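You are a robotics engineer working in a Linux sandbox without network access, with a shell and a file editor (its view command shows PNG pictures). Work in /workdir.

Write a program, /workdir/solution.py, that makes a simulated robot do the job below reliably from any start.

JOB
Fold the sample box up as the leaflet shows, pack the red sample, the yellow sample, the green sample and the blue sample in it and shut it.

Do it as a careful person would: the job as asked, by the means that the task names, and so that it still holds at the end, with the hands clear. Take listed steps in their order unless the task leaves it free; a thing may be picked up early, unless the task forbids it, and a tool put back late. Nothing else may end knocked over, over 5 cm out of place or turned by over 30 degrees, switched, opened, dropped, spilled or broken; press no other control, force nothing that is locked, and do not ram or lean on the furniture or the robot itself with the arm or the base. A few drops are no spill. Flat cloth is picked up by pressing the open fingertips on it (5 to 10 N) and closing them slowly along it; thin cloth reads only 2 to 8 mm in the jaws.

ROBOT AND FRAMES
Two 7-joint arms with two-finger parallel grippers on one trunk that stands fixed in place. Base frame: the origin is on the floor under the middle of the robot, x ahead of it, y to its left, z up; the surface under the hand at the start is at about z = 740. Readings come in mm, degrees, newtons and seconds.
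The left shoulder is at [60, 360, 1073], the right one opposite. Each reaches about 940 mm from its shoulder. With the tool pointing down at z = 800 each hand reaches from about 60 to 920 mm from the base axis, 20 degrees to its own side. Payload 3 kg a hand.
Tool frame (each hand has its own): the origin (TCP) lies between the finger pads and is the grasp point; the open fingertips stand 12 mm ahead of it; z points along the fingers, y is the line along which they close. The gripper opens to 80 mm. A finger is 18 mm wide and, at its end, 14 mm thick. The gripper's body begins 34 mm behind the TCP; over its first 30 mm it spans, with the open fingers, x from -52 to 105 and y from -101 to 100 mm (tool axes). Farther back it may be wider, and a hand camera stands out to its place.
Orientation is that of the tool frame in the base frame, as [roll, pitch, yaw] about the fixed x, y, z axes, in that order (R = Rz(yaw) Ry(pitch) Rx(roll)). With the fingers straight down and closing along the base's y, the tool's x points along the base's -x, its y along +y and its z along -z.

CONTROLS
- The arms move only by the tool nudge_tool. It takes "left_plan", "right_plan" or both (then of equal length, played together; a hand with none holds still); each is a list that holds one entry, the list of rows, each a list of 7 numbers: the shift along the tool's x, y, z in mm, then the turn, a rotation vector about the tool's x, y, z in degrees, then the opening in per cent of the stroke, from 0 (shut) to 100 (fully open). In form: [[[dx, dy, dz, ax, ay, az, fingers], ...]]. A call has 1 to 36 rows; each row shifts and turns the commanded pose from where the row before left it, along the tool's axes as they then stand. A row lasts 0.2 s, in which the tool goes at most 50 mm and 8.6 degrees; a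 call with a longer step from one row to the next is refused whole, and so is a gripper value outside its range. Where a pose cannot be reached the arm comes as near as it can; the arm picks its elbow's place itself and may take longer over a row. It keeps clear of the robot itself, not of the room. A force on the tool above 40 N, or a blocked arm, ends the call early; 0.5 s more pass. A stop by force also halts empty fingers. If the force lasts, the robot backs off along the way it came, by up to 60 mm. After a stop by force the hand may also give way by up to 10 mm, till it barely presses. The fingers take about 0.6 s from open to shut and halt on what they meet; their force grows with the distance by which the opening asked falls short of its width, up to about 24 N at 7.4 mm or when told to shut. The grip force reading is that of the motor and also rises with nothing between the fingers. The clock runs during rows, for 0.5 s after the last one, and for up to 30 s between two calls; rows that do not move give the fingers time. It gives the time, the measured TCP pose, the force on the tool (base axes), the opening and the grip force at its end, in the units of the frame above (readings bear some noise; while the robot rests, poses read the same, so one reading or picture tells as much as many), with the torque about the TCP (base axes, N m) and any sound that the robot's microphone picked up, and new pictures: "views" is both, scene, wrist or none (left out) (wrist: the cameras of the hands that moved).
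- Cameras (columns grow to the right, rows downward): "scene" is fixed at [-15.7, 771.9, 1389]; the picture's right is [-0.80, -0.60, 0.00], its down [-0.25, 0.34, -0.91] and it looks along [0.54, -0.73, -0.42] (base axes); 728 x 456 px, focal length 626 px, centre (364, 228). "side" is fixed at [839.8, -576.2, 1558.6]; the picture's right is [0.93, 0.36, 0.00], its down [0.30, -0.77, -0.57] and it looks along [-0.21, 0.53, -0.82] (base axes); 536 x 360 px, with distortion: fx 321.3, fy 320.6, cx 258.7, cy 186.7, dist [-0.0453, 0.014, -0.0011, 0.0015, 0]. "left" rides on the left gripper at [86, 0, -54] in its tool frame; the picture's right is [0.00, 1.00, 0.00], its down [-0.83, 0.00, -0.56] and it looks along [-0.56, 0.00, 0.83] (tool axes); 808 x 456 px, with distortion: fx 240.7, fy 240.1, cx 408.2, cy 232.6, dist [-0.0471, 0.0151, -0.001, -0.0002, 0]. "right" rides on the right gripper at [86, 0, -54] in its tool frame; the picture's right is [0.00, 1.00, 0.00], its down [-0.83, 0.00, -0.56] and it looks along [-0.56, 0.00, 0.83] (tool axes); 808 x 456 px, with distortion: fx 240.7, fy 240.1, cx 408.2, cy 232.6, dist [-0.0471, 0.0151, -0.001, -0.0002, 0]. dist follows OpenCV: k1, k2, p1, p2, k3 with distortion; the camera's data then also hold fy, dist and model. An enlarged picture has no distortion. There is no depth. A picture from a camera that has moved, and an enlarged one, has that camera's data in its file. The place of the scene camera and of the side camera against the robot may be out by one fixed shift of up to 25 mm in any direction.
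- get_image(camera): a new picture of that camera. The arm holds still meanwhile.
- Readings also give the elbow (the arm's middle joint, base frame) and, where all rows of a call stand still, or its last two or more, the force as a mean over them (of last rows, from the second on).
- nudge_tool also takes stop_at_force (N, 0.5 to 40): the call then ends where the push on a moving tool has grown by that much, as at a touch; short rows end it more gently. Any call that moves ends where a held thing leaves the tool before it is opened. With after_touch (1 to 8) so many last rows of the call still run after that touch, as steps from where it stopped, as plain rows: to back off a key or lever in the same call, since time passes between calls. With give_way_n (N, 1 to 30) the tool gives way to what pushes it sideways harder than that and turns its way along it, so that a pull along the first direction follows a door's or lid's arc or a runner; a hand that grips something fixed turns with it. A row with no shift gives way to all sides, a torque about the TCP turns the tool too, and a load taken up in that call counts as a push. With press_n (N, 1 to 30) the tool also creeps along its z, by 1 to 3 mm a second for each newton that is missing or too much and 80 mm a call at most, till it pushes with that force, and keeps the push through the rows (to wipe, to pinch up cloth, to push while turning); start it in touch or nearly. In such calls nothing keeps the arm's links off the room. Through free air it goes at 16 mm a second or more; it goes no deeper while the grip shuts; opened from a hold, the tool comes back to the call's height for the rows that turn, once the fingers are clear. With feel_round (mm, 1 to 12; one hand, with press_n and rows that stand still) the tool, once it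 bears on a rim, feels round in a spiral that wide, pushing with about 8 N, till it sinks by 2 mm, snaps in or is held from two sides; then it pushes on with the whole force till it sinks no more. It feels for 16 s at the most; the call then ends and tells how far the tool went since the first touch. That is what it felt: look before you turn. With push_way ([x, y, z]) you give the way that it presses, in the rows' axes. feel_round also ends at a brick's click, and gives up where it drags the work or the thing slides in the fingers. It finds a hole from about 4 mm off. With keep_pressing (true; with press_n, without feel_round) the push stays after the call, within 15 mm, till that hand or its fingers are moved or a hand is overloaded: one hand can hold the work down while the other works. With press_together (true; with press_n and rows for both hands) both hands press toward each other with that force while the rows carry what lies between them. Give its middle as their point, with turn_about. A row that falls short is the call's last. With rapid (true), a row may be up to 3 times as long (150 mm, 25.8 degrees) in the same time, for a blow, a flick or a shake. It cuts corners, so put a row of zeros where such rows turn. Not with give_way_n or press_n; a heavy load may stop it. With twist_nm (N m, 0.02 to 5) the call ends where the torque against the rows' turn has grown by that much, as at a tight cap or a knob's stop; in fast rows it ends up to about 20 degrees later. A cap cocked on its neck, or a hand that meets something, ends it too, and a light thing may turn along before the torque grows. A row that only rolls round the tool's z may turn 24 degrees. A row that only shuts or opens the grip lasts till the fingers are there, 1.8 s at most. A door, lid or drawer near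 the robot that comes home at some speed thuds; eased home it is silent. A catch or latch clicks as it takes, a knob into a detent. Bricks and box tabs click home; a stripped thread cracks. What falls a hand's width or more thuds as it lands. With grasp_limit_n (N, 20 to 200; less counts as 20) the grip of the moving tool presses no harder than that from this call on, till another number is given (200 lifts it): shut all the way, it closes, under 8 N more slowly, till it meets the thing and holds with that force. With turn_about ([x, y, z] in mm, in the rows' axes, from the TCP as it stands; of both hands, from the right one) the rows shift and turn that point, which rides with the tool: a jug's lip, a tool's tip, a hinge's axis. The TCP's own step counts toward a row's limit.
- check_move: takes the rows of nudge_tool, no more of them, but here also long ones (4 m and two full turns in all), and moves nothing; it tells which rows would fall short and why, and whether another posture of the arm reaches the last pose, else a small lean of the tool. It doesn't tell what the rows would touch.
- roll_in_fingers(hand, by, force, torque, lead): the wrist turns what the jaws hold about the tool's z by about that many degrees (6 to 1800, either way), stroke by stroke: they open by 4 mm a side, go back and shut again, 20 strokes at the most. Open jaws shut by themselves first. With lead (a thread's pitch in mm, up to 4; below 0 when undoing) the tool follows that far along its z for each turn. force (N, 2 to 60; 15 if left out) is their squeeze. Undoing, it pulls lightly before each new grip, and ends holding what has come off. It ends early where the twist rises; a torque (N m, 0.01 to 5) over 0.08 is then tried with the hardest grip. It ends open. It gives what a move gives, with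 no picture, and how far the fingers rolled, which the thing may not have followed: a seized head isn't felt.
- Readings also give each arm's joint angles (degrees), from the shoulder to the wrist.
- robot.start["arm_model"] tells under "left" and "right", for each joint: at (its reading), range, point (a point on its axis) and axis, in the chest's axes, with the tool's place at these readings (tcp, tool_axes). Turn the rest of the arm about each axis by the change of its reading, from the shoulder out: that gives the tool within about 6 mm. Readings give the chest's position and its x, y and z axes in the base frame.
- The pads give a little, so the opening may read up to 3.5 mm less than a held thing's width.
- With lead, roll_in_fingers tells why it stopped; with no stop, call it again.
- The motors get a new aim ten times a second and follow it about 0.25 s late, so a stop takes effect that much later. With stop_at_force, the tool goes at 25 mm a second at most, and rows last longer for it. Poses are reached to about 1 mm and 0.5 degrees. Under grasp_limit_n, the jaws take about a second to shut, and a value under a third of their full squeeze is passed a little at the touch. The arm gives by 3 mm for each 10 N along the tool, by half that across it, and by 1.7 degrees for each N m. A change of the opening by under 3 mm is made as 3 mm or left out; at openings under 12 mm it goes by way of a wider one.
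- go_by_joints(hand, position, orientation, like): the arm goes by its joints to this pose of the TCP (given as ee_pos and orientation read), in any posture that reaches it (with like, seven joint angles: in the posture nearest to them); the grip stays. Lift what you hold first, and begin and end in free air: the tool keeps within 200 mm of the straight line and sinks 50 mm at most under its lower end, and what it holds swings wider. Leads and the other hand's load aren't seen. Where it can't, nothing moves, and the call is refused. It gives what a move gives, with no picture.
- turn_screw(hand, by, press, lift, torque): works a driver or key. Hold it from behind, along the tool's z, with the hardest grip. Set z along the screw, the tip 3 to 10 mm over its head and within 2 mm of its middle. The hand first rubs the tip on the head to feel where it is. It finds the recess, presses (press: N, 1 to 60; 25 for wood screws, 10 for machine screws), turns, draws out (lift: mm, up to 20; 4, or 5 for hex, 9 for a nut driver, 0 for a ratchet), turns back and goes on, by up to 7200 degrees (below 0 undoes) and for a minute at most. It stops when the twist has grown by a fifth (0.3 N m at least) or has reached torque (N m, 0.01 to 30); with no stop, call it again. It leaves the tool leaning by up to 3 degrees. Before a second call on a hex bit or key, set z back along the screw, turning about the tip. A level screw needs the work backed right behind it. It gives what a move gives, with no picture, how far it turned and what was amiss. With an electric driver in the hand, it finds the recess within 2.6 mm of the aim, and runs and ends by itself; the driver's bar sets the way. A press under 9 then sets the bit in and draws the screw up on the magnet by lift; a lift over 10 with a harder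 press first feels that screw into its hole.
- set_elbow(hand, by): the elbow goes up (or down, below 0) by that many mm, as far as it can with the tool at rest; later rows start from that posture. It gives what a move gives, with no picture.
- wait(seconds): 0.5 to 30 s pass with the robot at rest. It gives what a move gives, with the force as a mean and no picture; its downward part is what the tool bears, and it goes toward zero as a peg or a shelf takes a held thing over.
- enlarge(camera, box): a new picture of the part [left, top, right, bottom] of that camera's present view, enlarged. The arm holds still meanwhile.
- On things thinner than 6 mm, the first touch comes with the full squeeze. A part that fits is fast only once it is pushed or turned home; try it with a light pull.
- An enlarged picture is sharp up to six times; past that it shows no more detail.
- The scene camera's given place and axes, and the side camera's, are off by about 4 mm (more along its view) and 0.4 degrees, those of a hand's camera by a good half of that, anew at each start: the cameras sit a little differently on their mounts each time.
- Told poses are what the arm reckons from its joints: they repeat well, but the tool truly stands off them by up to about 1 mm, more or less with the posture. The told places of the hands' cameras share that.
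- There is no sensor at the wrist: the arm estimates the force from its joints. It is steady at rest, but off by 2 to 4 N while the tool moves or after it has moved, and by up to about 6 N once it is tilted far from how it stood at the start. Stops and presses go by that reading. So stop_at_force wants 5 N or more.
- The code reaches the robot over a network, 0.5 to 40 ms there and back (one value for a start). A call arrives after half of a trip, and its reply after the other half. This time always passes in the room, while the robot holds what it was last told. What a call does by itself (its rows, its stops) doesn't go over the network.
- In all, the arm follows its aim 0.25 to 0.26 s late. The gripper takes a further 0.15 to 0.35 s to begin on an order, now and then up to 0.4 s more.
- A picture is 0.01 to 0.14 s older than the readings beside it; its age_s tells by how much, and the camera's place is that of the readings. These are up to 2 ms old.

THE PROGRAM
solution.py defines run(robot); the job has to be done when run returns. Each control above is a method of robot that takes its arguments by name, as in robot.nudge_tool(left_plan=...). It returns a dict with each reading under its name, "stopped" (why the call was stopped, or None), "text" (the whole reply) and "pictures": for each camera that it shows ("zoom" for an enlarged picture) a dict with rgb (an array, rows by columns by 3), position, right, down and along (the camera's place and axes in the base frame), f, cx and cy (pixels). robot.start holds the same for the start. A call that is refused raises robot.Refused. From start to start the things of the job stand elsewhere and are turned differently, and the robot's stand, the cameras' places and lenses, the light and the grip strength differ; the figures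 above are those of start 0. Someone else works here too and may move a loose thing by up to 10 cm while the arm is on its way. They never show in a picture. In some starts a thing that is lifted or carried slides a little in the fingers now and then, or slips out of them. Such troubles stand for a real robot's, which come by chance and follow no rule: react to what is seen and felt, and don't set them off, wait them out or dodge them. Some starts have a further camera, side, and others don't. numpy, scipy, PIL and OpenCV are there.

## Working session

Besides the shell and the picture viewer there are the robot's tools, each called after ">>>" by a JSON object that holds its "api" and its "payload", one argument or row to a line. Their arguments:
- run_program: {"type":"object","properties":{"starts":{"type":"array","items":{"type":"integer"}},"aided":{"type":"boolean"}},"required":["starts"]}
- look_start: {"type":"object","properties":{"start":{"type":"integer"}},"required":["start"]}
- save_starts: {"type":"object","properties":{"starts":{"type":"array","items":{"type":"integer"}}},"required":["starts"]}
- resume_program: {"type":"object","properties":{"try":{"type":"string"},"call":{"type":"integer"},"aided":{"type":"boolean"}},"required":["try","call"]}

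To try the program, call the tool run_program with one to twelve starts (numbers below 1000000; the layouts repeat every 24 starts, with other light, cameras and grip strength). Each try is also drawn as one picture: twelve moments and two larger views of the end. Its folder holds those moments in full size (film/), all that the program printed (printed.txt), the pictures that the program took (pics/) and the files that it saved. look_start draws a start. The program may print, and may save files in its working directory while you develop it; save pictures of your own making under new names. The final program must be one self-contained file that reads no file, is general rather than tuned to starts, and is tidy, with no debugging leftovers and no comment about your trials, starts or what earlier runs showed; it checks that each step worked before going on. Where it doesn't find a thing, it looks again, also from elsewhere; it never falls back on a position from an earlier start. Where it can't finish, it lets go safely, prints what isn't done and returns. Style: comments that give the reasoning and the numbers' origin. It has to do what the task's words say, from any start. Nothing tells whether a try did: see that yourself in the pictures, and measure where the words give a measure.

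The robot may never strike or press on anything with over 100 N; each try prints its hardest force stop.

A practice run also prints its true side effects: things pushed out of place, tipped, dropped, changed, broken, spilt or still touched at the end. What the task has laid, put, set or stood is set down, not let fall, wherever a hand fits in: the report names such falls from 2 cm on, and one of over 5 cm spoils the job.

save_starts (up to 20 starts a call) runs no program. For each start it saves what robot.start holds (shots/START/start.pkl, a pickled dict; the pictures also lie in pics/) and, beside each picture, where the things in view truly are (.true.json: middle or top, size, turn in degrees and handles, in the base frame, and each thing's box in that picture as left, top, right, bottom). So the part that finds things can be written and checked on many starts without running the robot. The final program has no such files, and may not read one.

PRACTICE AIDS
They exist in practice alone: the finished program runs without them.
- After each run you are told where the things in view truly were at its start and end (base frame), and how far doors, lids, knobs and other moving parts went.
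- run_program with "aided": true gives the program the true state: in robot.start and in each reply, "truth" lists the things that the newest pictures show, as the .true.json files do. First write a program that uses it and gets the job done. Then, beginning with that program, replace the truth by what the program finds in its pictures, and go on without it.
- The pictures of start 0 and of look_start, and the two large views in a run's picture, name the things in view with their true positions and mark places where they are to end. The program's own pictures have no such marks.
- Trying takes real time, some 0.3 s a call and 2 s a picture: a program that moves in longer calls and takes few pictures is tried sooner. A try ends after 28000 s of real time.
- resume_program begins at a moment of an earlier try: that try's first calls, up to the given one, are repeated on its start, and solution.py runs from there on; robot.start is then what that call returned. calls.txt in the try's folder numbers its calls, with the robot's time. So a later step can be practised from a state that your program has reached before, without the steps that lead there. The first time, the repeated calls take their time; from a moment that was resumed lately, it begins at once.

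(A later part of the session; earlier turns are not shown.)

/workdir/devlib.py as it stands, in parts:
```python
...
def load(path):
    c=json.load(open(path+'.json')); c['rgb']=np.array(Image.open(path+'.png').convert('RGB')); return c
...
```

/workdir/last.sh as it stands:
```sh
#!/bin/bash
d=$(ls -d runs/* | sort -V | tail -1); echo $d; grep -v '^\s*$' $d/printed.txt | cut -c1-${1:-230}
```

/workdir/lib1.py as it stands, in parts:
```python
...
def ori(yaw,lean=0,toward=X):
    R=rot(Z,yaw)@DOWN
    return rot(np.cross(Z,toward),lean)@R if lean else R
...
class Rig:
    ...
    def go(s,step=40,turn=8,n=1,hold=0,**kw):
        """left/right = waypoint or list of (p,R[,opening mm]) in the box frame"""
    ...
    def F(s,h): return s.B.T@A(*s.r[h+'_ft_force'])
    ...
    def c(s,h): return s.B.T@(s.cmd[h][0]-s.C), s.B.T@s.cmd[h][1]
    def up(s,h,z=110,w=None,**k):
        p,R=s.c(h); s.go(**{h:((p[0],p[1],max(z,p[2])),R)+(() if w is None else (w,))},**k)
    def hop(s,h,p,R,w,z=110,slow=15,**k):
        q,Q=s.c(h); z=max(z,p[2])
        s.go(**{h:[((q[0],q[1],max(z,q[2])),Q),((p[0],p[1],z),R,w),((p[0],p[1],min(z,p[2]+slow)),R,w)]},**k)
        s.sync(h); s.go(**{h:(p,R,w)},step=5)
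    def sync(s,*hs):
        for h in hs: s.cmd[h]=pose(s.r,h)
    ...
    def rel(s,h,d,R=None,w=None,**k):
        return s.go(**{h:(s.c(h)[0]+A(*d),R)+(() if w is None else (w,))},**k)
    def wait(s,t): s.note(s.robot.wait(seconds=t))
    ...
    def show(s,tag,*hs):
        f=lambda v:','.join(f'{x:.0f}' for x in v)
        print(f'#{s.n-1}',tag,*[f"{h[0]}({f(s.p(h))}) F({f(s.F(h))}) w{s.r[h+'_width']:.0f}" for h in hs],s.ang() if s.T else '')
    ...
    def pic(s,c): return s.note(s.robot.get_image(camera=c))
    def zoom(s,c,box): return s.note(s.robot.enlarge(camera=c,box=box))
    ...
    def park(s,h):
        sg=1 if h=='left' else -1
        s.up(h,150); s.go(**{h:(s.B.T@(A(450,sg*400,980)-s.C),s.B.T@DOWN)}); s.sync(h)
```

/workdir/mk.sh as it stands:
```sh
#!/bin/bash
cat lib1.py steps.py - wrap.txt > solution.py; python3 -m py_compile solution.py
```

>>> {"api": "resume_program", "payload": {
  "try": "runs/036_start0",
  "call": 129,
  "aided": true
}}

```text
start 0: the program ran to its end; ended at 310 s after 15 calls; force stops 0; side effects: sample box lid is still touched; picture: runs/038_start0/film.png
truly, at the start (base frame, mm): sample box middle [660.0, -165.0, 741.0], turned 176.0 degrees; red sample middle [561.0, 61.0, 755.0], turned 115.0 degrees; sample box inside top [660.0, -167.0, 743.0], turned 176.0 degrees; yellow sample middle [805.0, 85.0, 755.0], turned 39.0 degrees; green sample middle [733.0, 71.0, 755.0], turned -105.0 degrees; blue sample middle [659.0, 139.0, 755.0], turned -146.0 degrees; sample box back wall middle [653.0, -260.0, 741.0], turned to -0.0 degrees (shut 90.0, open 0.0); sample box right back ear middle [540.0, -251.0, 741.0], turned to 0.0 degrees (shut 90.0, open 0.0); sample box lid middle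 [647.0, -348.0, 741.0], turned to 0.0 degrees (shut 90.0, open 0.0); sample box right lid wing middle [543.0, -344.0, 741.0], turned to 0.0 degrees (shut 90.0, open 0.0); sample box right side middle [546.0, -158.0, 741.0], turned to 0.0 degrees (shut 90.0, open 0.0); sample box left back ear middle [767.0, -267.0, 741.0], turned to 0.0 degrees (shut 90.0, open 0.0); sample box lid flap middle [641.0, -433.0, 741.0], turned to 0.0 degrees (shut 90.0, open 0.0); sample box left lid wing middle [751.0, -358.0, 741.0], turned to 0.0 degrees (shut 90.0, open 0.0); sample box left side middle [774.0, -173.0, 741.0], turned to 0.0 degrees (shut 90.0, open 0.0); sample box front wall middle [667.0, -71.0, 741.0], turned to -0.0 degrees (shut 90.0, open 0.0)
truly, at the end (base frame, mm): sample box middle [612.0, -161.0, 742.0], turned 178.0 degrees; red sample middle [561.0, 61.0, 755.0], turned 115.0 degrees; sample box inside top [612.0, -163.0, 743.0], turned 178.0 degrees; yellow sample middle [805.0, 85.0, 755.0], turned 39.0 degrees; green sample middle [733.0, 71.0, 755.0], turned -105.0 degrees; blue sample middle [662.0, 144.0, 755.0], turned -147.0 degrees; sample box back wall middle [609.0, -255.0, 742.0], turned to -0.0 degrees (shut 90.0, open 0.0); sample box inner wall middle [615.0, -81.0, 793.0], turned to 70.7 degrees (shut 90.0, open 0.0); sample box lid middle [606.0, -344.0, 741.0], turned to 0.0 degrees (shut 90.0, open 0.0); sample box wall top middle [615.0, -61.0, 780.0], turned to 31.8 degrees (shut 90.0, open 0.0); sample box front wall middle [615.0, -75.0, 759.0], turned to 51.8 degrees (shut 90.0, open 0.0); sample box right back ear middle [542.0, -231.0, 765.0], turned to 80.9 degrees (shut 90.0, open 0.0); sample box left back ear middle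 [677.0, -235.0, 765.0], turned to 81.9 degrees (shut 90.0, open 0.0); sample box right front ear middle [551.0, -88.0, 765.0], turned to 85.5 degrees (shut 90.0, open 0.0); sample box right lid wing middle [502.0, -343.0, 742.0], turned to 0.1 degrees (shut 90.0, open 0.0); sample box left lid wing middle [709.0, -350.0, 742.0], turned to 0.1 degrees (shut 90.0, open 0.0)
truly, parts that move: sample box back wall turns from 90 (shut) to 0 (open) degrees: -0 at the start, -1 to 0.2 on the way, -0 at the end; sample box right back ear turns from 90 (shut) to 0 (open) degrees: 0 at the start, 0 to 81.2 on the way, 80.9 at the end; sample box lid turns from 90 (shut) to 0 (open) degrees: 0 at the start, 0 to 0.7 on the way, 0 at the end; sample box right lid wing turns from 90 (shut) to 0 (open) degrees: 0 at the start, 0 to 0.1 on the way, 0.1 at the end; sample box right side turns from 90 (shut) to 0 (open) degrees: 0 at the start, 0 to 87.8 on the way, 87.8 at the end; sample box left back ear turns from 90 (shut) to 0 (open) degrees: 0 at the start, 0 to 82.2 on the way, 81.9 at the end; sample box lid flap turns from 90 (shut) to 0 (open) degrees: 0 at the start, 0 to 0 on the way, 0 at the end; sample box left lid wing turns from 90 (shut) to 0 (open) degrees: 0 at the start, 0 to 0.1 on the way, 0.1 at the end
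```

```bash
cd /workdir; ./last.sh | sed 's/NBE81 FBE82//' | grep -v '^left_\|^right_\|^chest' | head -50
```

```text
runs/038_start0
  (left the tool)
#2 w20 z22 l(1,64,36) F(-1,1,4) w21 NS87 FS87 NFE90  FW90 WT48 IW106 |611,-166,0 y178 t0
  (left the tool)
#4 w16 z15 l(1,66,29) F(0,2,3) w17 NS88 FS88 NFE90  FW90 WT48 IW117 |612,-166,1 y178 t0
  (left the tool)
#6 w14 z10 l(1,67,24) F(-1,2,3) w15 NS88 FS88 NFE90  FW90 WT52 IW119 |612,-166,1 y178 t0
#7 w14 z6 l(0,67,20) F(-0,2,3) w15 NS88 FS88 NFE90  FW90 WT51 IW120 |611,-165,1 y178 t0
#8 w14 z3 l(1,67,18) F(-1,4,5) w15 NS88 FS88 NFE90  FW90 WT51 IW120 |612,-165,1 y178 t0
#9 w12 z3 l(1,67,18) F(-0,1,3) w14 NS88 FS88 NFE90  FW90 WT51 IW121 |612,-166,1 y178 t0
#10 w9 z3 l(1,69,17) F(-0,1,3) w11 NS88 FS88 NFE90  FW91 WT55 IW121 BW-1 LID1 |611,-165,1 y178 t0
#11 w0 z3 l(1,69,17) F(1,-0,3) w9 NS88 FS88 NFE90  FW91 WT58 IW121 |611,-166,1 y178 t0
#12 w0 z0 l(1,69,17) F(-1,1,8) w9 NS88 FS88 NFE90  FW91 WT59 IW120 |612,-166,1 y178 t0
23.8 t: 306.6
left joints allow a turn about the tool's z of: [270.0, -100.0]
#13 open l(1,69,19) F(-1,2,3) w50 NS88 FS88 NFE89  FW82 WT38 IW77 |612,-160,1 y178 t0
#14 off l(-0,69,100) F(1,2,-2) w50 NFE86  FW52 WT32 IW71 |612,-161,1 y178 t0
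```

```bash
cd /workdir; ./mk.sh <<'E'
def run(robot):
    g=Rig(robot); V=dict(views='wrist'); R=ori(0); g.g['left']=0
    for i in range(5):
        g.rel('left',(0,0,-3),step=3,hold=3,**V); g.show(f'{i}','left')
        if g.F('left')[2]>30: break
    g.zoom('left',[300,150,520,330])
    g.go(left=(None,None,50),hold=3,**V); g.show('open','left'); g.up('left',100,**V); g.show('off','left')
E
```

```text
(no output)
```

>>> {"api": "resume_program", "payload": {
  "try": "runs/038_start0",
  "call": 141,
  "aided": true
}}

```text
start 0: the program ran to its end; ended at 318 s after 8 calls; force stops 0; side effects: sample box lid is still touched; picture: runs/039_start0/film.png
truly, at the start (base frame, mm): sample box middle [660.0, -165.0, 741.0], turned 176.0 degrees; red sample middle [561.0, 61.0, 755.0], turned 115.0 degrees; sample box inside top [660.0, -167.0, 743.0], turned 176.0 degrees; yellow sample middle [805.0, 85.0, 755.0], turned 39.0 degrees; green sample middle [733.0, 71.0, 755.0], turned -105.0 degrees; blue sample middle [659.0, 139.0, 755.0], turned -146.0 degrees; sample box back wall middle [653.0, -260.0, 741.0], turned to -0.0 degrees (shut 90.0, open 0.0); sample box right back ear middle [540.0, -251.0, 741.0], turned to 0.0 degrees (shut 90.0, open 0.0); sample box lid middle [647.0, -348.0, 741.0], turned to 0.0 degrees (shut 90.0, open 0.0); sample box right lid wing middle [543.0, -344.0, 741.0], turned to 0.0 degrees (shut 90.0, open 0.0); sample box right side middle [546.0, -158.0, 741.0], turned to 0.0 degrees (shut 90.0, open 0.0); sample box left back ear middle [767.0, -267.0, 741.0], turned to 0.0 degrees (shut 90.0, open 0.0); sample box lid flap middle [641.0, -433.0, 741.0], turned to 0.0 degrees (shut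 90.0, open 0.0); sample box left lid wing middle [751.0, -358.0, 741.0], turned to 0.0 degrees (shut 90.0, open 0.0); sample box left side middle [774.0, -173.0, 741.0], turned to 0.0 degrees (shut 90.0, open 0.0); sample box front wall middle [667.0, -71.0, 741.0], turned to -0.0 degrees (shut 90.0, open 0.0)
truly, at the end (base frame, mm): sample box middle [613.0, -163.0, 742.0], turned 178.0 degrees; red sample middle [561.0, 61.0, 755.0], turned 115.0 degrees; sample box inside top [613.0, -165.0, 743.0], turned 178.0 degrees; yellow sample middle [805.0, 85.0, 755.0], turned 39.0 degrees; green sample middle [733.0, 71.0, 755.0], turned -105.0 degrees; blue sample middle [662.0, 144.0, 755.0], turned -147.0 degrees; sample box back wall middle [610.0, -257.0, 742.0], turned to -0.1 degrees (shut 90.0, open 0.0); sample box inner wall middle [616.0, -83.0, 792.0], turned to 70.7 degrees (shut 90.0, open 0.0); sample box lid middle [607.0, -346.0, 741.0], turned to 0.0 degrees (shut 90.0, open 0.0); sample box wall top middle [616.0, -63.0, 780.0], turned to 34.0 degrees (shut 90.0, open 0.0); sample box front wall middle [616.0, -77.0, 759.0], turned to 51.8 degrees (shut 90.0, open 0.0); sample box right back ear middle [543.0, -233.0, 765.0], turned to 80.9 degrees (shut 90.0, open 0.0); sample box left back ear middle [678.0, -237.0, 765.0], turned to 81.9 degrees (shut 90.0, open 0.0); sample box right front ear middle [552.0, -90.0, 765.0], turned to 85.5 degrees (shut 90.0, open 0.0); sample box right lid wing middle [503.0, -345.0, 742.0], turned to 0.1 degrees (shut 90.0, open 0.0); sample box left lid wing middle [710.0, -353.0, 742.0], turned to 0.1 degrees (shut 90.0, open 0.0)
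truly, parts that move: sample box back wall turns from 90 (shut) to 0 (open) degrees: -0 at the start, -1 to 0.2 on the way, -0.1 at the end; sample box right back ear turns from 90 (shut) to 0 (open) degrees: 0 at the start, 0 to 81.2 on the way, 80.9 at the end; sample box lid turns from 90 (shut) to 0 (open) degrees: 0 at the start, 0 to 0.7 on the way, 0 at the end; sample box right lid wing turns from 90 (shut) to 0 (open) degrees: 0 at the start, 0 to 0.1 on the way, 0.1 at the end; sample box right side turns from 90 (shut) to 0 (open) degrees: 0 at the start, 0 to 87.9 on the way, 87.9 at the end; sample box left back ear turns from 90 (shut) to 0 (open) degrees: 0 at the start, 0 to 82.2 on the way, 81.9 at the end; sample box lid flap turns from 90 (shut) to 0 (open) degrees: 0 at the start, 0 to 0 on the way, 0 at the end; sample box left lid wing turns from 90 (shut) to 0 (open) degrees: 0 at the start, 0 to 0.1 on the way, 0.1 at the end
```

```bash
cd /workdir; ./last.sh | sed 's/NBE81 FBE82//' | grep -v '^left_\|^right_\|^chest' | head -50; ls runs/039*/pics
```

```text
runs/039_start0
#1 0 l(-1,68,17) F(-4,4,14) w9 NS88 FS88 NFE90  FW91 WT59 IW120 |612,-166,1 y178 t0
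#2 1 l(-0,67,17) F(-6,5,19) w9 NS88 FS88 NFE90  FW91 WT60 IW120 |612,-167,1 y178 t0
#3 2 l(-0,67,17) F(-5,6,24) w9 NS88 FS88 NFE90  FW91 WT60 IW119 |612,-167,1 y178 t0
#4 3 l(0,67,17) F(-7,8,29) w9 NS88 FS88 NFE90  FW90 WT60 IW119 |613,-167,1 y178 t0
#5 4 l(0,67,17) F(-9,9,34) w9 NS88 FS88 NFE90  FW90 WT61 IW119 |613,-167,1 y178 t0
#7 open l(1,67,18) F(-0,1,2) w50 NS88 FS88 NFE89  FW86 WT45 IW92 |613,-162,1 y178 t0
#8 off l(-2,69,95) F(-1,2,-0) w50 NFE86  FW52 WT34 IW71 |613,-163,1 y178 t0
181_left.json
181_left.png
182_left.json
182_left.png
183_left.json
183_left.png
184_left.json
184_left.png
185_left.json
185_left.png
186_left.json
186_left.png
187_zoom.json
187_zoom.png
188_left.json
188_left.png
189_left.json
189_left.png
```

```bash
cd /workdir; python3 -c "
import cv2,numpy as np
a=cv2.imread('runs/039_start0/pics/187_zoom.png');b=cv2.imread('runs/039_start0/pics/186_left.png');c=cv2.imread('runs/039_start0/pics/189_left.png')
print(a.shape)
a=cv2.resize(a,(int(a.shape[1]*456/a.shape[0]),456));cv2.imwrite('v/t.png',np.hstack([a,b[:,150:660],c[:,150:660]]))"; python3 - <<'E'
import json
for t in json.load(open('/workdir/shots/3/pics/000_right.true.json')) if __import__('os').path.exists('/workdir/shots/3/pics/000_right.true.json') else []:
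    if 'inner' in t['name']: print(t)
E
ls shots/3 shots/3/pics 2>/dev/null | head -20
```

```text
(455, 808, 3)
shots/3:
pics
start.pkl

shots/3/pics:
000_left.json
000_left.png
000_left.true.json
000_right.json
000_right.png
000_right.true.json
000_scene.json
000_scene.png
000_scene.true.json
000_side.json
000_side.png
000_side.true.jsonTraceback (most recent call last):
  File "<stdin>", line 3, in <module>
TypeError: string indices must be integers, not 'str'
```

View /workdir/v/t.png

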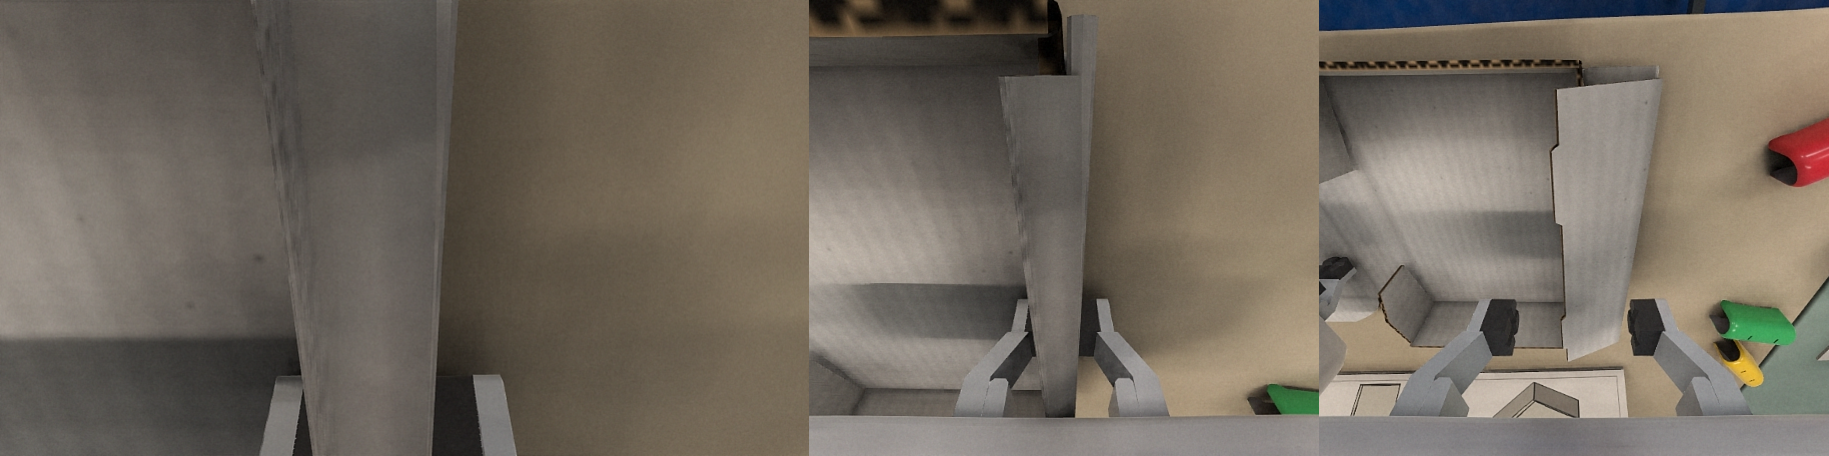

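```bash
cd /workdir
./mk.sh <<'E'
def run(robot):
    g=Rig(robot); V=dict(views='wrist'); R=ori(0); g.g['left']=9
    for i in range(6):
        g.rel('left',(0,0,-3),step=3,hold=3,**V); g.show(f'{i}','left')
        if g.F('left')[2]>26: break
    for w in (6,0):
        g.go(left=(None,None,w),hold=5,**V); g.show(f'w{w}','left')
    g.go(left=(None,None,50),hold=3,**V); g.show('open','left'); g.up('left',100,**V); g.show('off','left')
E
```

```text
(no output)
```

>>> {"api": "resume_program", "payload": {
  "try": "runs/038_start0",
  "call": 139,
  "aided": true
}}

```text
start 0: the program ran to its end; ended at 318 s after 9 calls; force stops 0; side effects: sample box lid is still touched; picture: runs/040_start0/film.png
truly, at the start (base frame, mm): sample box middle [660.0, -165.0, 741.0], turned 176.0 degrees; red sample middle [561.0, 61.0, 755.0], turned 115.0 degrees; sample box inside top [660.0, -167.0, 743.0], turned 176.0 degrees; yellow sample middle [805.0, 85.0, 755.0], turned 39.0 degrees; green sample middle [733.0, 71.0, 755.0], turned -105.0 degrees; blue sample middle [659.0, 139.0, 755.0], turned -146.0 degrees; sample box back wall middle [653.0, -260.0, 741.0], turned to -0.0 degrees (shut 90.0, open 0.0); sample box right back ear middle [540.0, -251.0, 741.0], turned to 0.0 degrees (shut 90.0, open 0.0); sample box lid middle [647.0, -348.0, 741.0], turned to 0.0 degrees (shut 90.0, open 0.0); sample box right lid wing middle [543.0, -344.0, 741.0], turned to 0.0 degrees (shut 90.0, open 0.0); sample box right side middle [546.0, -158.0, 741.0], turned to 0.0 degrees (shut 90.0, open 0.0); sample box left back ear middle [767.0, -267.0, 741.0], turned to 0.0 degrees (shut 90.0, open 0.0); sample box lid flap middle [641.0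, -433.0, 741.0], turned to 0.0 degrees (shut 90.0, open 0.0); sample box left lid wing middle [751.0, -358.0, 741.0], turned to 0.0 degrees (shut 90.0, open 0.0); sample box left side middle [774.0, -173.0, 741.0], turned to 0.0 degrees (shut 90.0, open 0.0); sample box front wall middle [667.0, -71.0, 741.0], turned to -0.0 degrees (shut 90.0, open 0.0)
truly, at the end (base frame, mm): sample box middle [612.0, -165.0, 742.0], turned 178.0 degrees; red sample middle [561.0, 61.0, 755.0], turned 115.0 degrees; sample box inside top [612.0, -167.0, 743.0], turned 178.0 degrees; yellow sample middle [805.0, 85.0, 755.0], turned 39.0 degrees; green sample middle [733.0, 71.0, 755.0], turned -105.0 degrees; blue sample middle [662.0, 144.0, 755.0], turned -147.0 degrees; sample box back wall middle [610.0, -259.0, 742.0], turned to -0.3 degrees (shut 90.0, open 0.0); sample box inner wall middle [615.0, -87.0, 791.0], turned to 70.6 degrees (shut 90.0, open 0.0); sample box lid middle [607.0, -348.0, 741.0], turned to 0.2 degrees (shut 90.0, open 0.0); sample box wall top middle [615.0, -65.0, 780.0], turned to 39.5 degrees (shut 90.0, open 0.0); sample box front wall middle [615.0, -79.0, 759.0], turned to 51.7 degrees (shut 90.0, open 0.0); sample box right back ear middle [543.0, -235.0, 765.0], turned to 80.9 degrees (shut 90.0, open 0.0); sample box left back ear middle [678.0, -239.0, 765.0], turned to 81.9 degrees (shut 90.0, open 0.0); sample box right front ear middle [551.0, -93.0, 765.0], turned to 85.7 degrees (shut 90.0, open 0.0); sample box right lid wing middle [503.0, -348.0, 742.0], turned to 0.1 degrees (shut 90.0, open 0.0); sample box left lid wing middle [711.0, -354.0, 742.0], turned to 0.1 degrees (shut 90.0, open 0.0)
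truly, parts that move: sample box back wall turns from 90 (shut) to 0 (open) degrees: -0 at the start, -1 to 0.2 on the way, -0.3 at the end; sample box right back ear turns from 90 (shut) to 0 (open) degrees: 0 at the start, 0 to 81.2 on the way, 80.9 at the end; sample box lid turns from 90 (shut) to 0 (open) degrees: 0 at the start, 0 to 0.7 on the way, 0.2 at the end; sample box right lid wing turns from 90 (shut) to 0 (open) degrees: 0 at the start, 0 to 0.1 on the way, 0.1 at the end; sample box right side turns from 90 (shut) to 0 (open) degrees: 0 at the start, 0 to 88.3 on the way, 88.3 at the end; sample box left back ear turns from 90 (shut) to 0 (open) degrees: 0 at the start, 0 to 82.2 on the way, 81.9 at the end; sample box lid flap turns from 90 (shut) to 0 (open) degrees: 0 at the start, 0 to 0 on the way, 0 at the end; sample box left lid wing turns from 90 (shut) to 0 (open) degrees: 0 at the start, 0 to 0.1 on the way, 0.1 at the end
```

```bash
cd /workdir; ./last.sh | sed 's/NBE81 FBE82//' | grep -v '^left_\|^right_\|^chest' | head -50
```

```text
runs/040_start0
#1 0 l(0,67,17) F(-2,3,9) w10 NS88 FS88 NFE90  FW90 WT57 IW120 |612,-166,1 y178 t0
#2 1 l(1,67,17) F(-4,4,14) w10 NS88 FS88 NFE90  FW90 WT58 IW119 |612,-166,1 y178 t0
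#3 2 l(1,67,17) F(-5,7,20) w11 NS88 FS88 NFE90  FW90 WT59 IW118 |612,-166,1 y178 t0
#4 3 l(1,66,16) F(-6,7,24) w11 NS88 FS88 NFE90  FW90 WT65 IW112 |612,-166,1 y178 t0
#5 4 l(1,66,16) F(-9,8,28) w12 NS88 FS88 NFE90  FW90 WT70 IW107 |612,-166,1 y178 t0
#6 w6 l(1,66,16) F(-9,8,29) w11 NS88 FS88 NFE90  FW90 WT70 IW107 |612,-166,1 y178 t0
#7 w0 l(1,66,16) F(-8,9,28) w11 NS88 FS88 NFE90  FW90 WT70 IW108 |613,-167,1 y178 t0
#8 open l(2,65,18) F(-1,3,4) w51 NS88 FS88 NFE89  FW88 WT55 IW91 |613,-166,1 y178 t0
#9 off l(-0,68,98) F(-0,2,-1) w50 NFE86  FW52 WT40 IW71 |612,-165,1 y178 t0
```

```bash
cd /workdir
./mk.sh <<'E'
def run(robot):
    g=Rig(robot); V=dict(views='wrist'); R=ori(0); w=38
    f=lambda v,z:((0,v+13.2+w/2,z+12),R,w)
    g.go(left=f(150,72))
    for q in ((110,72),(92,76),(75,76),(62,72),(54,66),(50,60),(48,54),(47,48)):
        g.go(left=f(*q),step=5,**V); g.show(f'{q}','left')
    for v,z,o in ((59,44,88),(56,40,84),(54,35,80),(54,29,77),(56,23,75),(59,18,74),(62,16,74),(65,15,73.5)):
        for i in range(3):
            r=g.go(left=((0,(v+o)/2,z+12),R,o-v),step=3,hold=3,**V)
            if not r['stopped']: break
        g.show(f'{v} {z}','left')
    g.go(left=(None,None,0),hold=4,**V); g.show('shut','left')
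    g.go(left=(None,None,50),hold=3,**V); g.show('open','left'); g.up('left',100,**V); g.show('off','left')
E
```

```text
(no output)
```

>>> {"api": "resume_program", "payload": {
  "try": "runs/036_start0",
  "call": 117,
  "aided": true
}}

```text
start 0: the program ran to its end; ended at 301 s after 20 calls; force stops 0; side effects: sample box back is still touched; sample box lid is still touched; picture: runs/041_start0/film.png
truly, at the start (base frame, mm): sample box middle [660.0, -165.0, 741.0], turned 176.0 degrees; red sample middle [561.0, 61.0, 755.0], turned 115.0 degrees; sample box inside top [660.0, -167.0, 743.0], turned 176.0 degrees; yellow sample middle [805.0, 85.0, 755.0], turned 39.0 degrees; green sample middle [733.0, 71.0, 755.0], turned -105.0 degrees; blue sample middle [659.0, 139.0, 755.0], turned -146.0 degrees; sample box back wall middle [653.0, -260.0, 741.0], turned to -0.0 degrees (shut 90.0, open 0.0); sample box right back ear middle [540.0, -251.0, 741.0], turned to 0.0 degrees (shut 90.0, open 0.0); sample box lid middle [647.0, -348.0, 741.0], turned to 0.0 degrees (shut 90.0, open 0.0); sample box right lid wing middle [543.0, -344.0, 741.0], turned to 0.0 degrees (shut 90.0, open 0.0); sample box right side middle [546.0, -158.0, 741.0], turned to 0.0 degrees (shut 90.0, open 0.0); sample box left back ear middle [767.0, -267.0, 741.0], turned to 0.0 degrees (shut 90.0, open 0.0); sample box lid flap middle [641.0, -433.0, 741.0], turned to 0.0 degrees (shut 90.0, open 0.0); sample box left lid wing middle [751.0, -358.0, 741.0], turned to 0.0 degrees (shut 90.0, open 0.0); sample box left side middle [774.0, -173.0, 741.0], turned to 0.0 degrees (shut 90.0, open 0.0); sample box front wall middle [667.0,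 -71.0, 741.0], turned to -0.0 degrees (shut 90.0, open 0.0)
truly, at the end (base frame, mm): sample box middle [610.0, -167.0, 742.0], turned 178.0 degrees; red sample middle [561.0, 61.0, 755.0], turned 115.0 degrees; sample box inside top [610.0, -169.0, 743.0], turned 178.0 degrees; yellow sample middle [805.0, 85.0, 755.0], turned 39.0 degrees; green sample middle [733.0, 71.0, 755.0], turned -105.0 degrees; blue sample middle [662.0, 144.0, 755.0], turned -147.0 degrees; sample box back wall middle [606.0, -261.0, 741.0], turned to -0.0 degrees (shut 90.0, open 0.0); sample box inner wall middle [614.0, -87.0, 797.0], turned to 34.0 degrees (shut 90.0, open 0.0); sample box lid middle [603.0, -350.0, 741.0], turned to 0.0 degrees (shut 90.0, open 0.0); sample box wall top middle [614.0, -68.0, 780.0], turned to 56.5 degrees (shut 90.0, open 0.0); sample box front wall middle [614.0, -81.0, 759.0], turned to 50.8 degrees (shut 90.0, open 0.0); sample box right back ear middle [540.0, -236.0, 765.0], turned to 81.2 degrees (shut 90.0, open 0.0); sample box left back ear middle [675.0, -242.0, 765.0], turned to 82.2 degrees (shut 90.0, open 0.0); sample box right front ear middle [549.0, -94.0, 765.0], turned to 85.7 degrees (shut 90.0, open 0.0); sample box left front ear middle [677.0, -99.0, 766.0], turned to 84.7 degrees (shut 90.0, open 0.0); sample box right lid wing middle [499.0, -349.0, 742.0], turned to 0.1 degrees (shut 90.0, open 0.0)
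truly, parts that move: sample box back wall turns from 90 (shut) to 0 (open) degrees: -0 at the start, -0 to -0 on the way, -0 at the end; sample box right back ear turns from 90 (shut) to 0 (open) degrees: 0 at the start, 0 to 81.2 on the way, 81.2 at the end; sample box lid turns from 90 (shut) to 0 (open) degrees: 0 at the start, 0 to 0 on the way, 0 at the end; sample box right lid wing turns from 90 (shut) to 0 (open) degrees: 0 at the start, 0 to 0.1 on the way, 0.1 at the end; sample box right side turns from 90 (shut) to 0 (open) degrees: 0 at the start, 0 to 90.5 on the way, 90.5 at the end; sample box left back ear turns from 90 (shut) to 0 (open) degrees: 0 at the start, 0 to 82.2 on the way, 82.2 at the end; sample box lid flap turns from 90 (shut) to 0 (open) degrees: 0 at the start, 0 to 0 on the way, 0 at the end; sample box left lid wing turns from 90 (shut) to 0 (open) degrees: 0 at the start, 0 to 0.1 on the way, 0.1 at the end
```

```bash
cd /workdir; ./last.sh | sed 's/NBE81 FBE82//' | grep -v '^left_\|^right_\|^chest\|left the tool' | head -50
```

```text
runs/041_start0
#2 (110, 72) l(-0,142,84) F(1,3,0) w37 NFE82 FFE80  FW50 WT29 IW3 |610,-167,1 y178 t0
#3 (92, 76) l(0,125,88) F(1,3,-0) w37 NFE84 FFE83  FW61 WT30 IW3 |610,-167,1 y178 t0
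#4 (75, 76) l(-0,107,89) F(1,3,2) w37 NFE86 FFE85  FW71 WT36 IW5 |610,-167,1 y178 t0
#5 (62, 72) l(-0,95,86) F(-0,2,4) w37 NFE87 FFE87  FW77 WT43 IW7 |610,-167,0 y178 t0
#6 (54, 66) l(-0,86,81) F(1,2,5) w37 NFE88 FFE88  FW81 WT51 IW10 |610,-167,0 y178 t0
#7 (50, 60) l(-0,82,75) F(-1,2,5) w38 NFE88 FFE89  FW81 WT62 IW11 |610,-167,0 y178 t0
#8 (48, 54) l(-0,79,69) F(-1,2,6) w38 NFE89 FFE90  FW80 WT72 IW12 |610,-167,0 y178 t0
#9 (47, 48) l(-0,78,63) F(-1,1,5) w38 NFE88 FFE90  FW80 WT84 IW12 |610,-167,0 y178 t0
#10 59 44 l(-0,73,60) F(-2,3,6) w28 NFE91 FFE91  FW80 WT92 IW10 |610,-167,0 y178 t0
#11 56 40 l(0,70,58) F(-5,5,11) w28 NS90 NFE92 FFE92  FW82 WT95 IW10 |610,-167,0 y178 t0
#12 54 35 l(1,66,56) F(-5,5,15) w24 FS91 NFE94 FFE94  FW85 WT94 IW14 |610,-167,0 y178 t0
#13 54 29 l(1,64,53) F(-5,5,20) w24 FS92 NFE94 FFE94  FW87 WT94 IW22 |610,-167,0 y178 t0
#14 56 23 l(1,64,40) F(1,-1,5) w20 FS92 NFE90 FFE90  FW88 WT92 IW60 |610,-167,0 y178 t0
#15 59 18 l(1,65,38) F(-1,0,9) w18 FS92 NFE90 FFE90  FW89 WT97 IW61 |610,-167,0 y178 t0
#16 62 16 l(1,65,37) F(-1,-2,12) w18 FS92 NFE90 FFE90  FW89 WT97 IW61 |610,-167,0 y178 t0
#17 65 15 l(1,65,37) F(0,-3,13) w18 FS92 NFE90 FFE90  FW89 WT97 IW61 |610,-167,0 y178 t0
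#18 shut l(1,65,37) F(0,-3,13) w18 FS92 NFE90 FFE90  FW89 WT97 IW61 |610,-167,0 y178 t0
#19 open l(0,65,38) F(-1,-0,0) w51 NS90 NFE89 FFE89  FW86 WT86 IW46 |610,-167,1 y178 t0
#20 off l(-0,69,100) F(-0,-0,-1) w50 NFE86 FFE85  FW51 WT56 IW34 |610,-167,1 y178 t0
```

```bash
cd /workdir
./mk.sh <<'E'
def run(robot):
    g=Rig(robot); V=dict(views='wrist'); R=ori(0)
    for v,z,o in ((44,26,76),(34,22,76),(34,16,76),(38,13,75),(44,12,74),(50,11,74),(56,11,73.5),(62,11,73.5),(68,11,73.5)):
        for i in range(3):
            r=g.go(left=((0,(v+o)/2,z+12),R,o-v),step=3,hold=3,**V)
            if not r['stopped']: break
        g.show(f'{v} {z}','left')
    g.go(left=(None,None,0),hold=4,**V); g.show('shut','left')
    g.go(left=(None,None,50),hold=3,**V); g.show('open','left'); g.up('left',100,**V); g.show('off','left')
E
```

```text
(no output)
```

>>> {"api": "resume_program", "payload": {
  "try": "runs/041_start0",
  "call": 132,
  "aided": true
}}

```text
start 0: the program ran to its end; ended at 311 s after 12 calls; force stops 0; side effects: sample box back is still touched; sample box lid is still touched; picture: runs/042_start0/film.png
truly, at the start (base frame, mm): sample box middle [660.0, -165.0, 741.0], turned 176.0 degrees; red sample middle [561.0, 61.0, 755.0], turned 115.0 degrees; sample box inside top [660.0, -167.0, 743.0], turned 176.0 degrees; yellow sample middle [805.0, 85.0, 755.0], turned 39.0 degrees; green sample middle [733.0, 71.0, 755.0], turned -105.0 degrees; blue sample middle [659.0, 139.0, 755.0], turned -146.0 degrees; sample box back wall middle [653.0, -260.0, 741.0], turned to -0.0 degrees (shut 90.0, open 0.0); sample box right back ear middle [540.0, -251.0, 741.0], turned to 0.0 degrees (shut 90.0, open 0.0); sample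 box lid middle [647.0, -348.0, 741.0], turned to 0.0 degrees (shut 90.0, open 0.0); sample box right lid wing middle [543.0, -344.0, 741.0], turned to 0.0 degrees (shut 90.0, open 0.0); sample box right side middle [546.0, -158.0, 741.0], turned to 0.0 degrees (shut 90.0, open 0.0); sample box left back ear middle [767.0, -267.0, 741.0], turned to 0.0 degrees (shut 90.0, open 0.0); sample box lid flap middle [641.0, -433.0, 741.0], turned to 0.0 degrees (shut 90.0, open 0.0); sample box left lid wing middle [751.0, -358.0, 741.0], turned to 0.0 degrees (shut 90.0, open 0.0); sample box left side middle [774.0, -173.0, 741.0], turned to 0.0 degrees (shut 90.0, open 0.0); sample box front wall middle [667.0, -71.0, 741.0], turned to -0.0 degrees (shut 90.0, open 0.0)
truly, at the end (base frame, mm): sample box middle [610.0, -164.0, 742.0], turned 178.0 degrees; red sample middle [561.0, 61.0, 755.0], turned 115.0 degrees; sample box inside top [610.0, -166.0, 743.0], turned 178.0 degrees; yellow sample middle [805.0, 85.0, 755.0], turned 39.0 degrees; green sample middle [733.0, 71.0, 755.0], turned -105.0 degrees; blue sample middle [662.0, 144.0, 755.0], turned -147.0 degrees; sample box back wall middle [607.0, -259.0, 742.0], turned to -0.5 degrees (shut 90.0, open 0.0); sample box wall top middle [613.0, -96.0, 788.0], turned to 69.9 degrees (shut 90.0, open 0.0); sample box lid middle [604.0, -348.0, 741.0], turned to 0.4 degrees (shut 90.0, open 0.0); sample box inner wall middle [613.0, -100.0, 767.0], turned to 108.2 degrees (shut 90.0, open 0.0); sample box front wall middle [613.0, -93.0, 764.0], turned to 89.7 degrees (shut 90.0, open 0.0); sample box right back ear middle [542.0, -234.0, 764.0], turned to 81.1 degrees (shut 90.0, open 0.0); sample box left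 back ear middle [674.0, -238.0, 764.0], turned to 82.1 degrees (shut 90.0, open 0.0); sample box right front ear middle [550.0, -94.0, 764.0], turned to 89.6 degrees (shut 90.0, open 0.0); sample box left front ear middle [676.0, -98.0, 764.0], turned to 89.6 degrees (shut 90.0, open 0.0); sample box right lid wing middle [500.0, -347.0, 742.0], turned to 0.1 degrees (shut 90.0, open 0.0)
truly, parts that move: sample box back wall turns from 90 (shut) to 0 (open) degrees: -0 at the start, -0.5 to 0.7 on the way, -0.5 at the end; sample box right back ear turns from 90 (shut) to 0 (open) degrees: 0 at the start, 0 to 81.2 on the way, 81.1 at the end; sample box lid turns from 90 (shut) to 0 (open) degrees: 0 at the start, 0 to 0.8 on the way, 0.4 at the end; sample box right lid wing turns from 90 (shut) to 0 (open) degrees: 0 at the start, 0 to 0.1 on the way, 0.1 at the end; sample box right side turns from 90 (shut) to 0 (open) degrees: 0 at the start, 0 to 91.3 on the way, 90.8 at the end; sample box left back ear turns from 90 (shut) to 0 (open) degrees: 0 at the start, 0 to 82.2 on the way, 82.1 at the end; sample box lid flap turns from 90 (shut) to 0 (open) degrees: 0 at the start, 0 to 0 on the way, 0 at the end; sample box left lid wing turns from 90 (shut) to 0 (open) degrees: 0 at the start, 0 to 0.1 on the way, 0.1 at the end
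```

```bash
cd /workdir; ./last.sh | sed 's/NBE81 FBE82//' | grep -v '^left_\|^right_\|^chest\|left the tool' | head -50
```

```text
runs/042_start0
#1 44 26 l(-1,61,31) F(0,1,2) w32 NS91 NFE90 FFE90  FW88 WT97 IW50 |610,-167,1 y178 t0
#2 34 22 l(-1,57,27) F(0,-0,-0) w43 NS91 NFE90 FFE90  FW88 WT92 IW46 |610,-167,1 y178 t0
#3 34 16 l(-1,57,22) F(-1,-1,0) w43 NS91 NFE90 FFE90  FW87 WT90 IW48 |610,-167,1 y178 t0
#4 38 13 l(-1,57,18) F(0,-2,0) w38 NS91 NFE90 FFE90  FW88 WT90 IW53 |610,-167,1 y178 t0
#5 44 12 l(-1,58,17) F(1,-5,-1) w31 NS91 NFE90 FFE90  FW88 WT90 IW60 LID1 |610,-166,2 y178 t1
#6 50 11 l(-1,62,16) F(-1,-5,-0) w25 NS91 NFE90 FFE90  FW89 WT93 IW67 |610,-166,1 y178 t0
#7 56 11 l(-2,64,17) F(-2,-6,0) w21 NS91 NFE90 FFE90  FW88 WT86 IW77 BW1 |610,-166,1 y178 t1
#8 62 11 l(-1,67,17) F(-1,-6,-0) w15 NS91 NFE90 FFE90  FW89 WT73 IW98 |611,-165,1 y178 t1
#9 68 11 l(-1,71,16) F(-1,-4,-1) w9 NS91 NFE90 FFE90  FW90 WT70 IW110 |610,-164,1 y178 t0
#10 shut l(-1,71,16) F(-2,-6,-0) w9 NS91 NFE90 FFE90  FW90 WT70 IW110 |610,-164,1 y178 t0
#11 open l(-1,71,16) F(-2,1,-1) w50 NS91 NFE90 FFE90  FW90 WT70 IW108 |610,-164,1 y178 t0
#12 off l(-1,72,93) F(-0,2,-2) w50 NFE90 FFE90  FW90 WT70 IW108 |610,-164,1 y178 t0
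```

```bash
cd /workdir
./mk.sh <<'E'
def run(robot):
    g=Rig(robot); V=dict(views='wrist'); R=ori(0); g.sync('left')
    g.hop('left',(0,66,12+53),R,0,z=80)
    for i in range(8):
        r=g.rel('left',(0,0,-3),step=3,hold=3,**V); g.show(f'{i}','left')
        if g.F('left')[2]>29: break
    print([k for k in r if k not in('text','pictures','truth')])
    g.wait(8); g.show('held','left')
    g.up('left',100,**V); g.show('off','left')
    g.zoom('left',[250,50,560,330])
E
```

```text
(no output)
```

>>> {"api": "resume_program", "payload": {
  "try": "runs/042_start0",
  "call": 144,
  "aided": true
}}

```text
start 0: the program ran to its end; ended at 333 s after 12 calls; force stops 0; side effects: sample box back is still touched; sample box lid is still touched; picture: runs/043_start0/film.png
truly, at the start (base frame, mm): sample box middle [660.0, -165.0, 741.0], turned 176.0 degrees; red sample middle [561.0, 61.0, 755.0], turned 115.0 degrees; sample box inside top [660.0, -167.0, 743.0], turned 176.0 degrees; yellow sample middle [805.0, 85.0, 755.0], turned 39.0 degrees; green sample middle [733.0, 71.0, 755.0], turned -105.0 degrees; blue sample middle [659.0, 139.0, 755.0], turned -146.0 degrees; sample box back wall middle [653.0, -260.0, 741.0], turned to -0.0 degrees (shut 90.0, open 0.0); sample box right back ear middle [540.0, -251.0, 741.0], turned to 0.0 degrees (shut 90.0, open 0.0); sample box lid middle [647.0, -348.0, 741.0], turned to 0.0 degrees (shut 90.0, open 0.0); sample box right lid wing middle [543.0, -344.0, 741.0], turned to 0.0 degrees (shut 90.0, open 0.0); sample box right side middle [546.0, -158.0, 741.0], turned to 0.0 degrees (shut 90.0, open 0.0); sample box left back ear middle [767.0, -267.0, 741.0], turned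 to 0.0 degrees (shut 90.0, open 0.0); sample box lid flap middle [641.0, -433.0, 741.0], turned to 0.0 degrees (shut 90.0, open 0.0); sample box left lid wing middle [751.0, -358.0, 741.0], turned to 0.0 degrees (shut 90.0, open 0.0); sample box left side middle [774.0, -173.0, 741.0], turned to 0.0 degrees (shut 90.0, open 0.0); sample box front wall middle [667.0, -71.0, 741.0], turned to -0.0 degrees (shut 90.0, open 0.0)
truly, at the end (base frame, mm): sample box middle [611.0, -165.0, 742.0], turned 178.0 degrees; red sample middle [561.0, 61.0, 755.0], turned 115.0 degrees; sample box inside top [611.0, -167.0, 743.0], turned 178.0 degrees; yellow sample middle [805.0, 85.0, 755.0], turned 39.0 degrees; green sample middle [733.0, 71.0, 755.0], turned -105.0 degrees; blue sample middle [662.0, 144.0, 755.0], turned -147.0 degrees; sample box back wall middle [607.0, -259.0, 742.0], turned to -0.7 degrees (shut 90.0, open 0.0); sample box wall top middle [614.0, -96.0, 788.0], turned to 70.5 degrees (shut 90.0, open 0.0); sample box lid middle [603.0, -348.0, 741.0], turned to 0.6 degrees (shut 90.0, open 0.0); sample box inner wall middle [614.0, -101.0, 767.0], turned to 105.9 degrees (shut 90.0, open 0.0); sample box front wall middle [614.0, -93.0, 764.0], turned to 89.5 degrees (shut 90.0, open 0.0); sample box right back ear middle [542.0, -234.0, 765.0], turned to 81.1 degrees (shut 90.0, open 0.0); sample box left back ear middle [675.0, -239.0, 765.0], turned to 82.1 degrees (shut 90.0, open 0.0); sample box right front ear middle [551.0, -94.0, 764.0], turned to 89.6 degrees (shut 90.0, open 0.0); sample box right lid wing middle [500.0, -347.0, 742.0], turned to 0.1 degrees (shut 90.0, open 0.0); sample box left lid wing middle [707.0, -355.0, 742.0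], turned to 0.1 degrees (shut 90.0, open 0.0)
truly, parts that move: sample box back wall turns from 90 (shut) to 0 (open) degrees: -0 at the start, -0.7 to 0.7 on the way, -0.7 at the end; sample box right back ear turns from 90 (shut) to 0 (open) degrees: 0 at the start, 0 to 81.2 on the way, 81.1 at the end; sample box lid turns from 90 (shut) to 0 (open) degrees: 0 at the start, 0 to 0.8 on the way, 0.6 at the end; sample box right lid wing turns from 90 (shut) to 0 (open) degrees: 0 at the start, 0 to 0.1 on the way, 0.1 at the end; sample box right side turns from 90 (shut) to 0 (open) degrees: 0 at the start, 0 to 91.5 on the way, 89.3 at the end; sample box left back ear turns from 90 (shut) to 0 (open) degrees: 0 at the start, 0 to 82.2 on the way, 82.1 at the end; sample box lid flap turns from 90 (shut) to 0 (open) degrees: 0 at the start, 0 to 0 on the way, 0 at the end; sample box left lid wing turns from 90 (shut) to 0 (open) degrees: 0 at the start, 0 to 0.1 on the way, 0.1 at the end
```

```bash
cd /workdir; ./last.sh 400| sed 's/NBE81 FBE82//' | grep -v '^left_\|^right_\|^chest\|left the tool' | head -50; grep -a SOUND runs/042*/printed.txt
```

```text
runs/043_start0
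#3 0 l(-0,66,63) F(1,0,0) w0 NS91 FS90 NFE90  FW90 WT70 IW108 |610,-164,1 y178 t0
#4 1 l(-0,66,62) F(-1,1,5) w0 NS91 FS90 NFE90  FW90 WT70 IW107 |610,-164,1 y178 t0
#5 2 l(-0,65,62) F(-3,3,10) w0 NS91 FS90 NFE90  FW90 WT70 IW107 |611,-164,0 y178 t0
#6 3 l(0,65,62) F(-3,3,16) w0 NS90 NFE90  FW90 WT70 IW107 |611,-165,0 y178 t0
#7 4 l(0,65,62) F(-6,5,21) w0 NS90 NFE90  FW90 WT71 IW107 |611,-165,0 y178 t0
#8 5 l(0,65,62) F(-9,7,27) w0 NS90 FS88 NFE90  FW90 WT70 IW107 |611,-165,0 y178 t0
#9 6 l(1,64,62) F(-11,9,32) w0 NS89 FS88 NFE90  FW91 WT70 IW107 |611,-165,0 y178 t0
['stopped', 't', 'left_ee_pos', 'left_orientation', 'left_ft_force', 'left_mean force', 'left_moment', 'left_width', 'left_gripper_force', 'left_joint angles', 'left_elbow', 'right_ee_pos', 'right_orientation', 'right_ft_force', 'right_mean force', 'right_moment', 'right_width', 'right_gripper_force', 'right_joint angles', 'right_elbow', "left joints allow a turn about the tool's z of", 'chest pos
#10 held l(1,64,62) F(-6,5,30) w0 NS89 FS88 NFE90  FW90 WT70 IW107 |611,-165,0 y178 t0
#11 off l(-0,66,100) F(-0,0,-1) w0 NFE90  FW90 WT70 IW106 BW-1 LID1 |611,-165,1 y178 t0
```

```bash
cd /workdir; ./mk.sh <<'E'
def run(robot):
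    g=Rig(robot); V=dict(views='wrist'); g.sync('left')
    g.wait(30); g.pic('left'); g.show('30','left')
    g.park('right'); g.pic('left'); g.show('free','left')
    g.go(left=((0,40,85),ori(90),80),step=30); g.park('left')
    R=ori(90); g.hop('right',(40,40,66),R,80,z=120); g.pic('right'); g.show('look','right'); g.zoom('right',[330,150,480,260])
    g.hop('right',(0,40,66),R,80,z=70); g.pic('right')
E
```

```text
(no output)
```

>>> {"api": "resume_program", "payload": {
  "try": "runs/043_start0",
  "call": 155,
  "aided": true
}}

```text
start 0: the program ran to its end; ended at 382 s after 15 calls; force stops 0; side effects: none; picture: runs/044_start0/film.png
truly, at the start (base frame, mm): sample box middle [660.0, -165.0, 741.0], turned 176.0 degrees; red sample middle [561.0, 61.0, 755.0], turned 115.0 degrees; sample box inside top [660.0, -167.0, 743.0], turned 176.0 degrees; yellow sample middle [805.0, 85.0, 755.0], turned 39.0 degrees; green sample middle [733.0, 71.0, 755.0], turned -105.0 degrees; blue sample middle [659.0, 139.0, 755.0], turned -146.0 degrees; sample box back wall middle [653.0, -260.0, 741.0], turned to -0.0 degrees (shut 90.0, open 0.0); sample box right back ear middle [540.0, -251.0, 741.0], turned to 0.0 degrees (shut 90.0, open 0.0); sample box lid middle [647.0, -348.0, 741.0], turned to 0.0 degrees (shut 90.0, open 0.0); sample box right lid wing middle [543.0, -344.0, 741.0], turned to 0.0 degrees (shut 90.0, open 0.0); sample box right side middle [546.0, -158.0, 741.0], turned to 0.0 degrees (shut 90.0, open 0.0); sample box left back ear middle [767.0, -267.0, 741.0], turned to 0.0 degrees (shut 90.0, open 0.0); sample box lid flap middle [641.0, -433.0, 741.0], turned to 0.0 degrees (shut 90.0, open 0.0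); sample box left lid wing middle [751.0, -358.0, 741.0], turned to 0.0 degrees (shut 90.0, open 0.0); sample box left side middle [774.0, -173.0, 741.0], turned to 0.0 degrees (shut 90.0, open 0.0); sample box front wall middle [667.0, -71.0, 741.0], turned to -0.0 degrees (shut 90.0, open 0.0)
truly, at the end (base frame, mm): sample box middle [611.0, -165.0, 742.0], turned 178.0 degrees; red sample middle [561.0, 61.0, 755.0], turned 115.0 degrees; sample box inside top [611.0, -167.0, 743.0], turned 178.0 degrees; yellow sample middle [805.0, 85.0, 755.0], turned 39.0 degrees; green sample middle [733.0, 71.0, 755.0], turned -105.0 degrees; blue sample middle [662.0, 144.0, 755.0], turned -147.0 degrees; sample box inner wall middle [614.0, -90.0, 788.0], turned to 63.0 degrees (shut 90.0, open 0.0); sample box wall top middle [615.0, -67.0, 780.0], turned to 53.7 degrees (shut 90.0, open 0.0); sample box front wall middle [615.0, -80.0, 759.0], turned to 52.3 degrees (shut 90.0, open 0.0); sample box left front ear middle [678.0, -97.0, 766.0], turned to 84.9 degrees (shut 90.0, open 0.0); sample box right front ear middle [550.0, -92.0, 765.0], turned to 85.8 degrees (shut 90.0, open 0.0); sample box left side middle [704.0, -169.0, 764.0], turned to 86.9 degrees (shut 90.0, open 0.0); sample box right side middle [519.0, -161.0, 764.0], turned to 88.1 degrees (shut 90.0, open 0.0); sample box left back ear middle [675.0, -240.0, 766.0], turned to 82.1 degrees (shut 90.0, open 0.0); sample box right back ear middle [541.0, -234.0, 765.0], turned to 81.1 degrees (shut 90.0, open 0.0); sample box back wall middle [607.0, -260.0, 742.0], turned to -0.7 degrees (shut 90.0, open 0.0)
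truly, parts that move: sample box back wall turns from 90 (shut) to 0 (open) degrees: -0 at the start, -0.7 to -0 on the way, -0.7 at the end; sample box right back ear turns from 90 (shut) to 0 (open) degrees: 0 at the start, 0 to 81.1 on the way, 81.1 at the end; sample box lid turns from 90 (shut) to 0 (open) degrees: 0 at the start, 0 to 0.6 on the way, 0.6 at the end; sample box right lid wing turns from 90 (shut) to 0 (open) degrees: 0 at the start, 0 to 0.1 on the way, 0.1 at the end; sample box right side turns from 90 (shut) to 0 (open) degrees: 0 at the start, 0 to 90.7 on the way, 88.1 at the end; sample box left back ear turns from 90 (shut) to 0 (open) degrees: 0 at the start, 0 to 82.1 on the way, 82.1 at the end; sample box lid flap turns from 90 (shut) to 0 (open) degrees: 0 at the start, 0 to 0 on the way, 0 at the end; sample box left lid wing turns from 90 (shut) to 0 (open) degrees: 0 at the start, 0 to 0.1 on the way, 0.1 at the end
```

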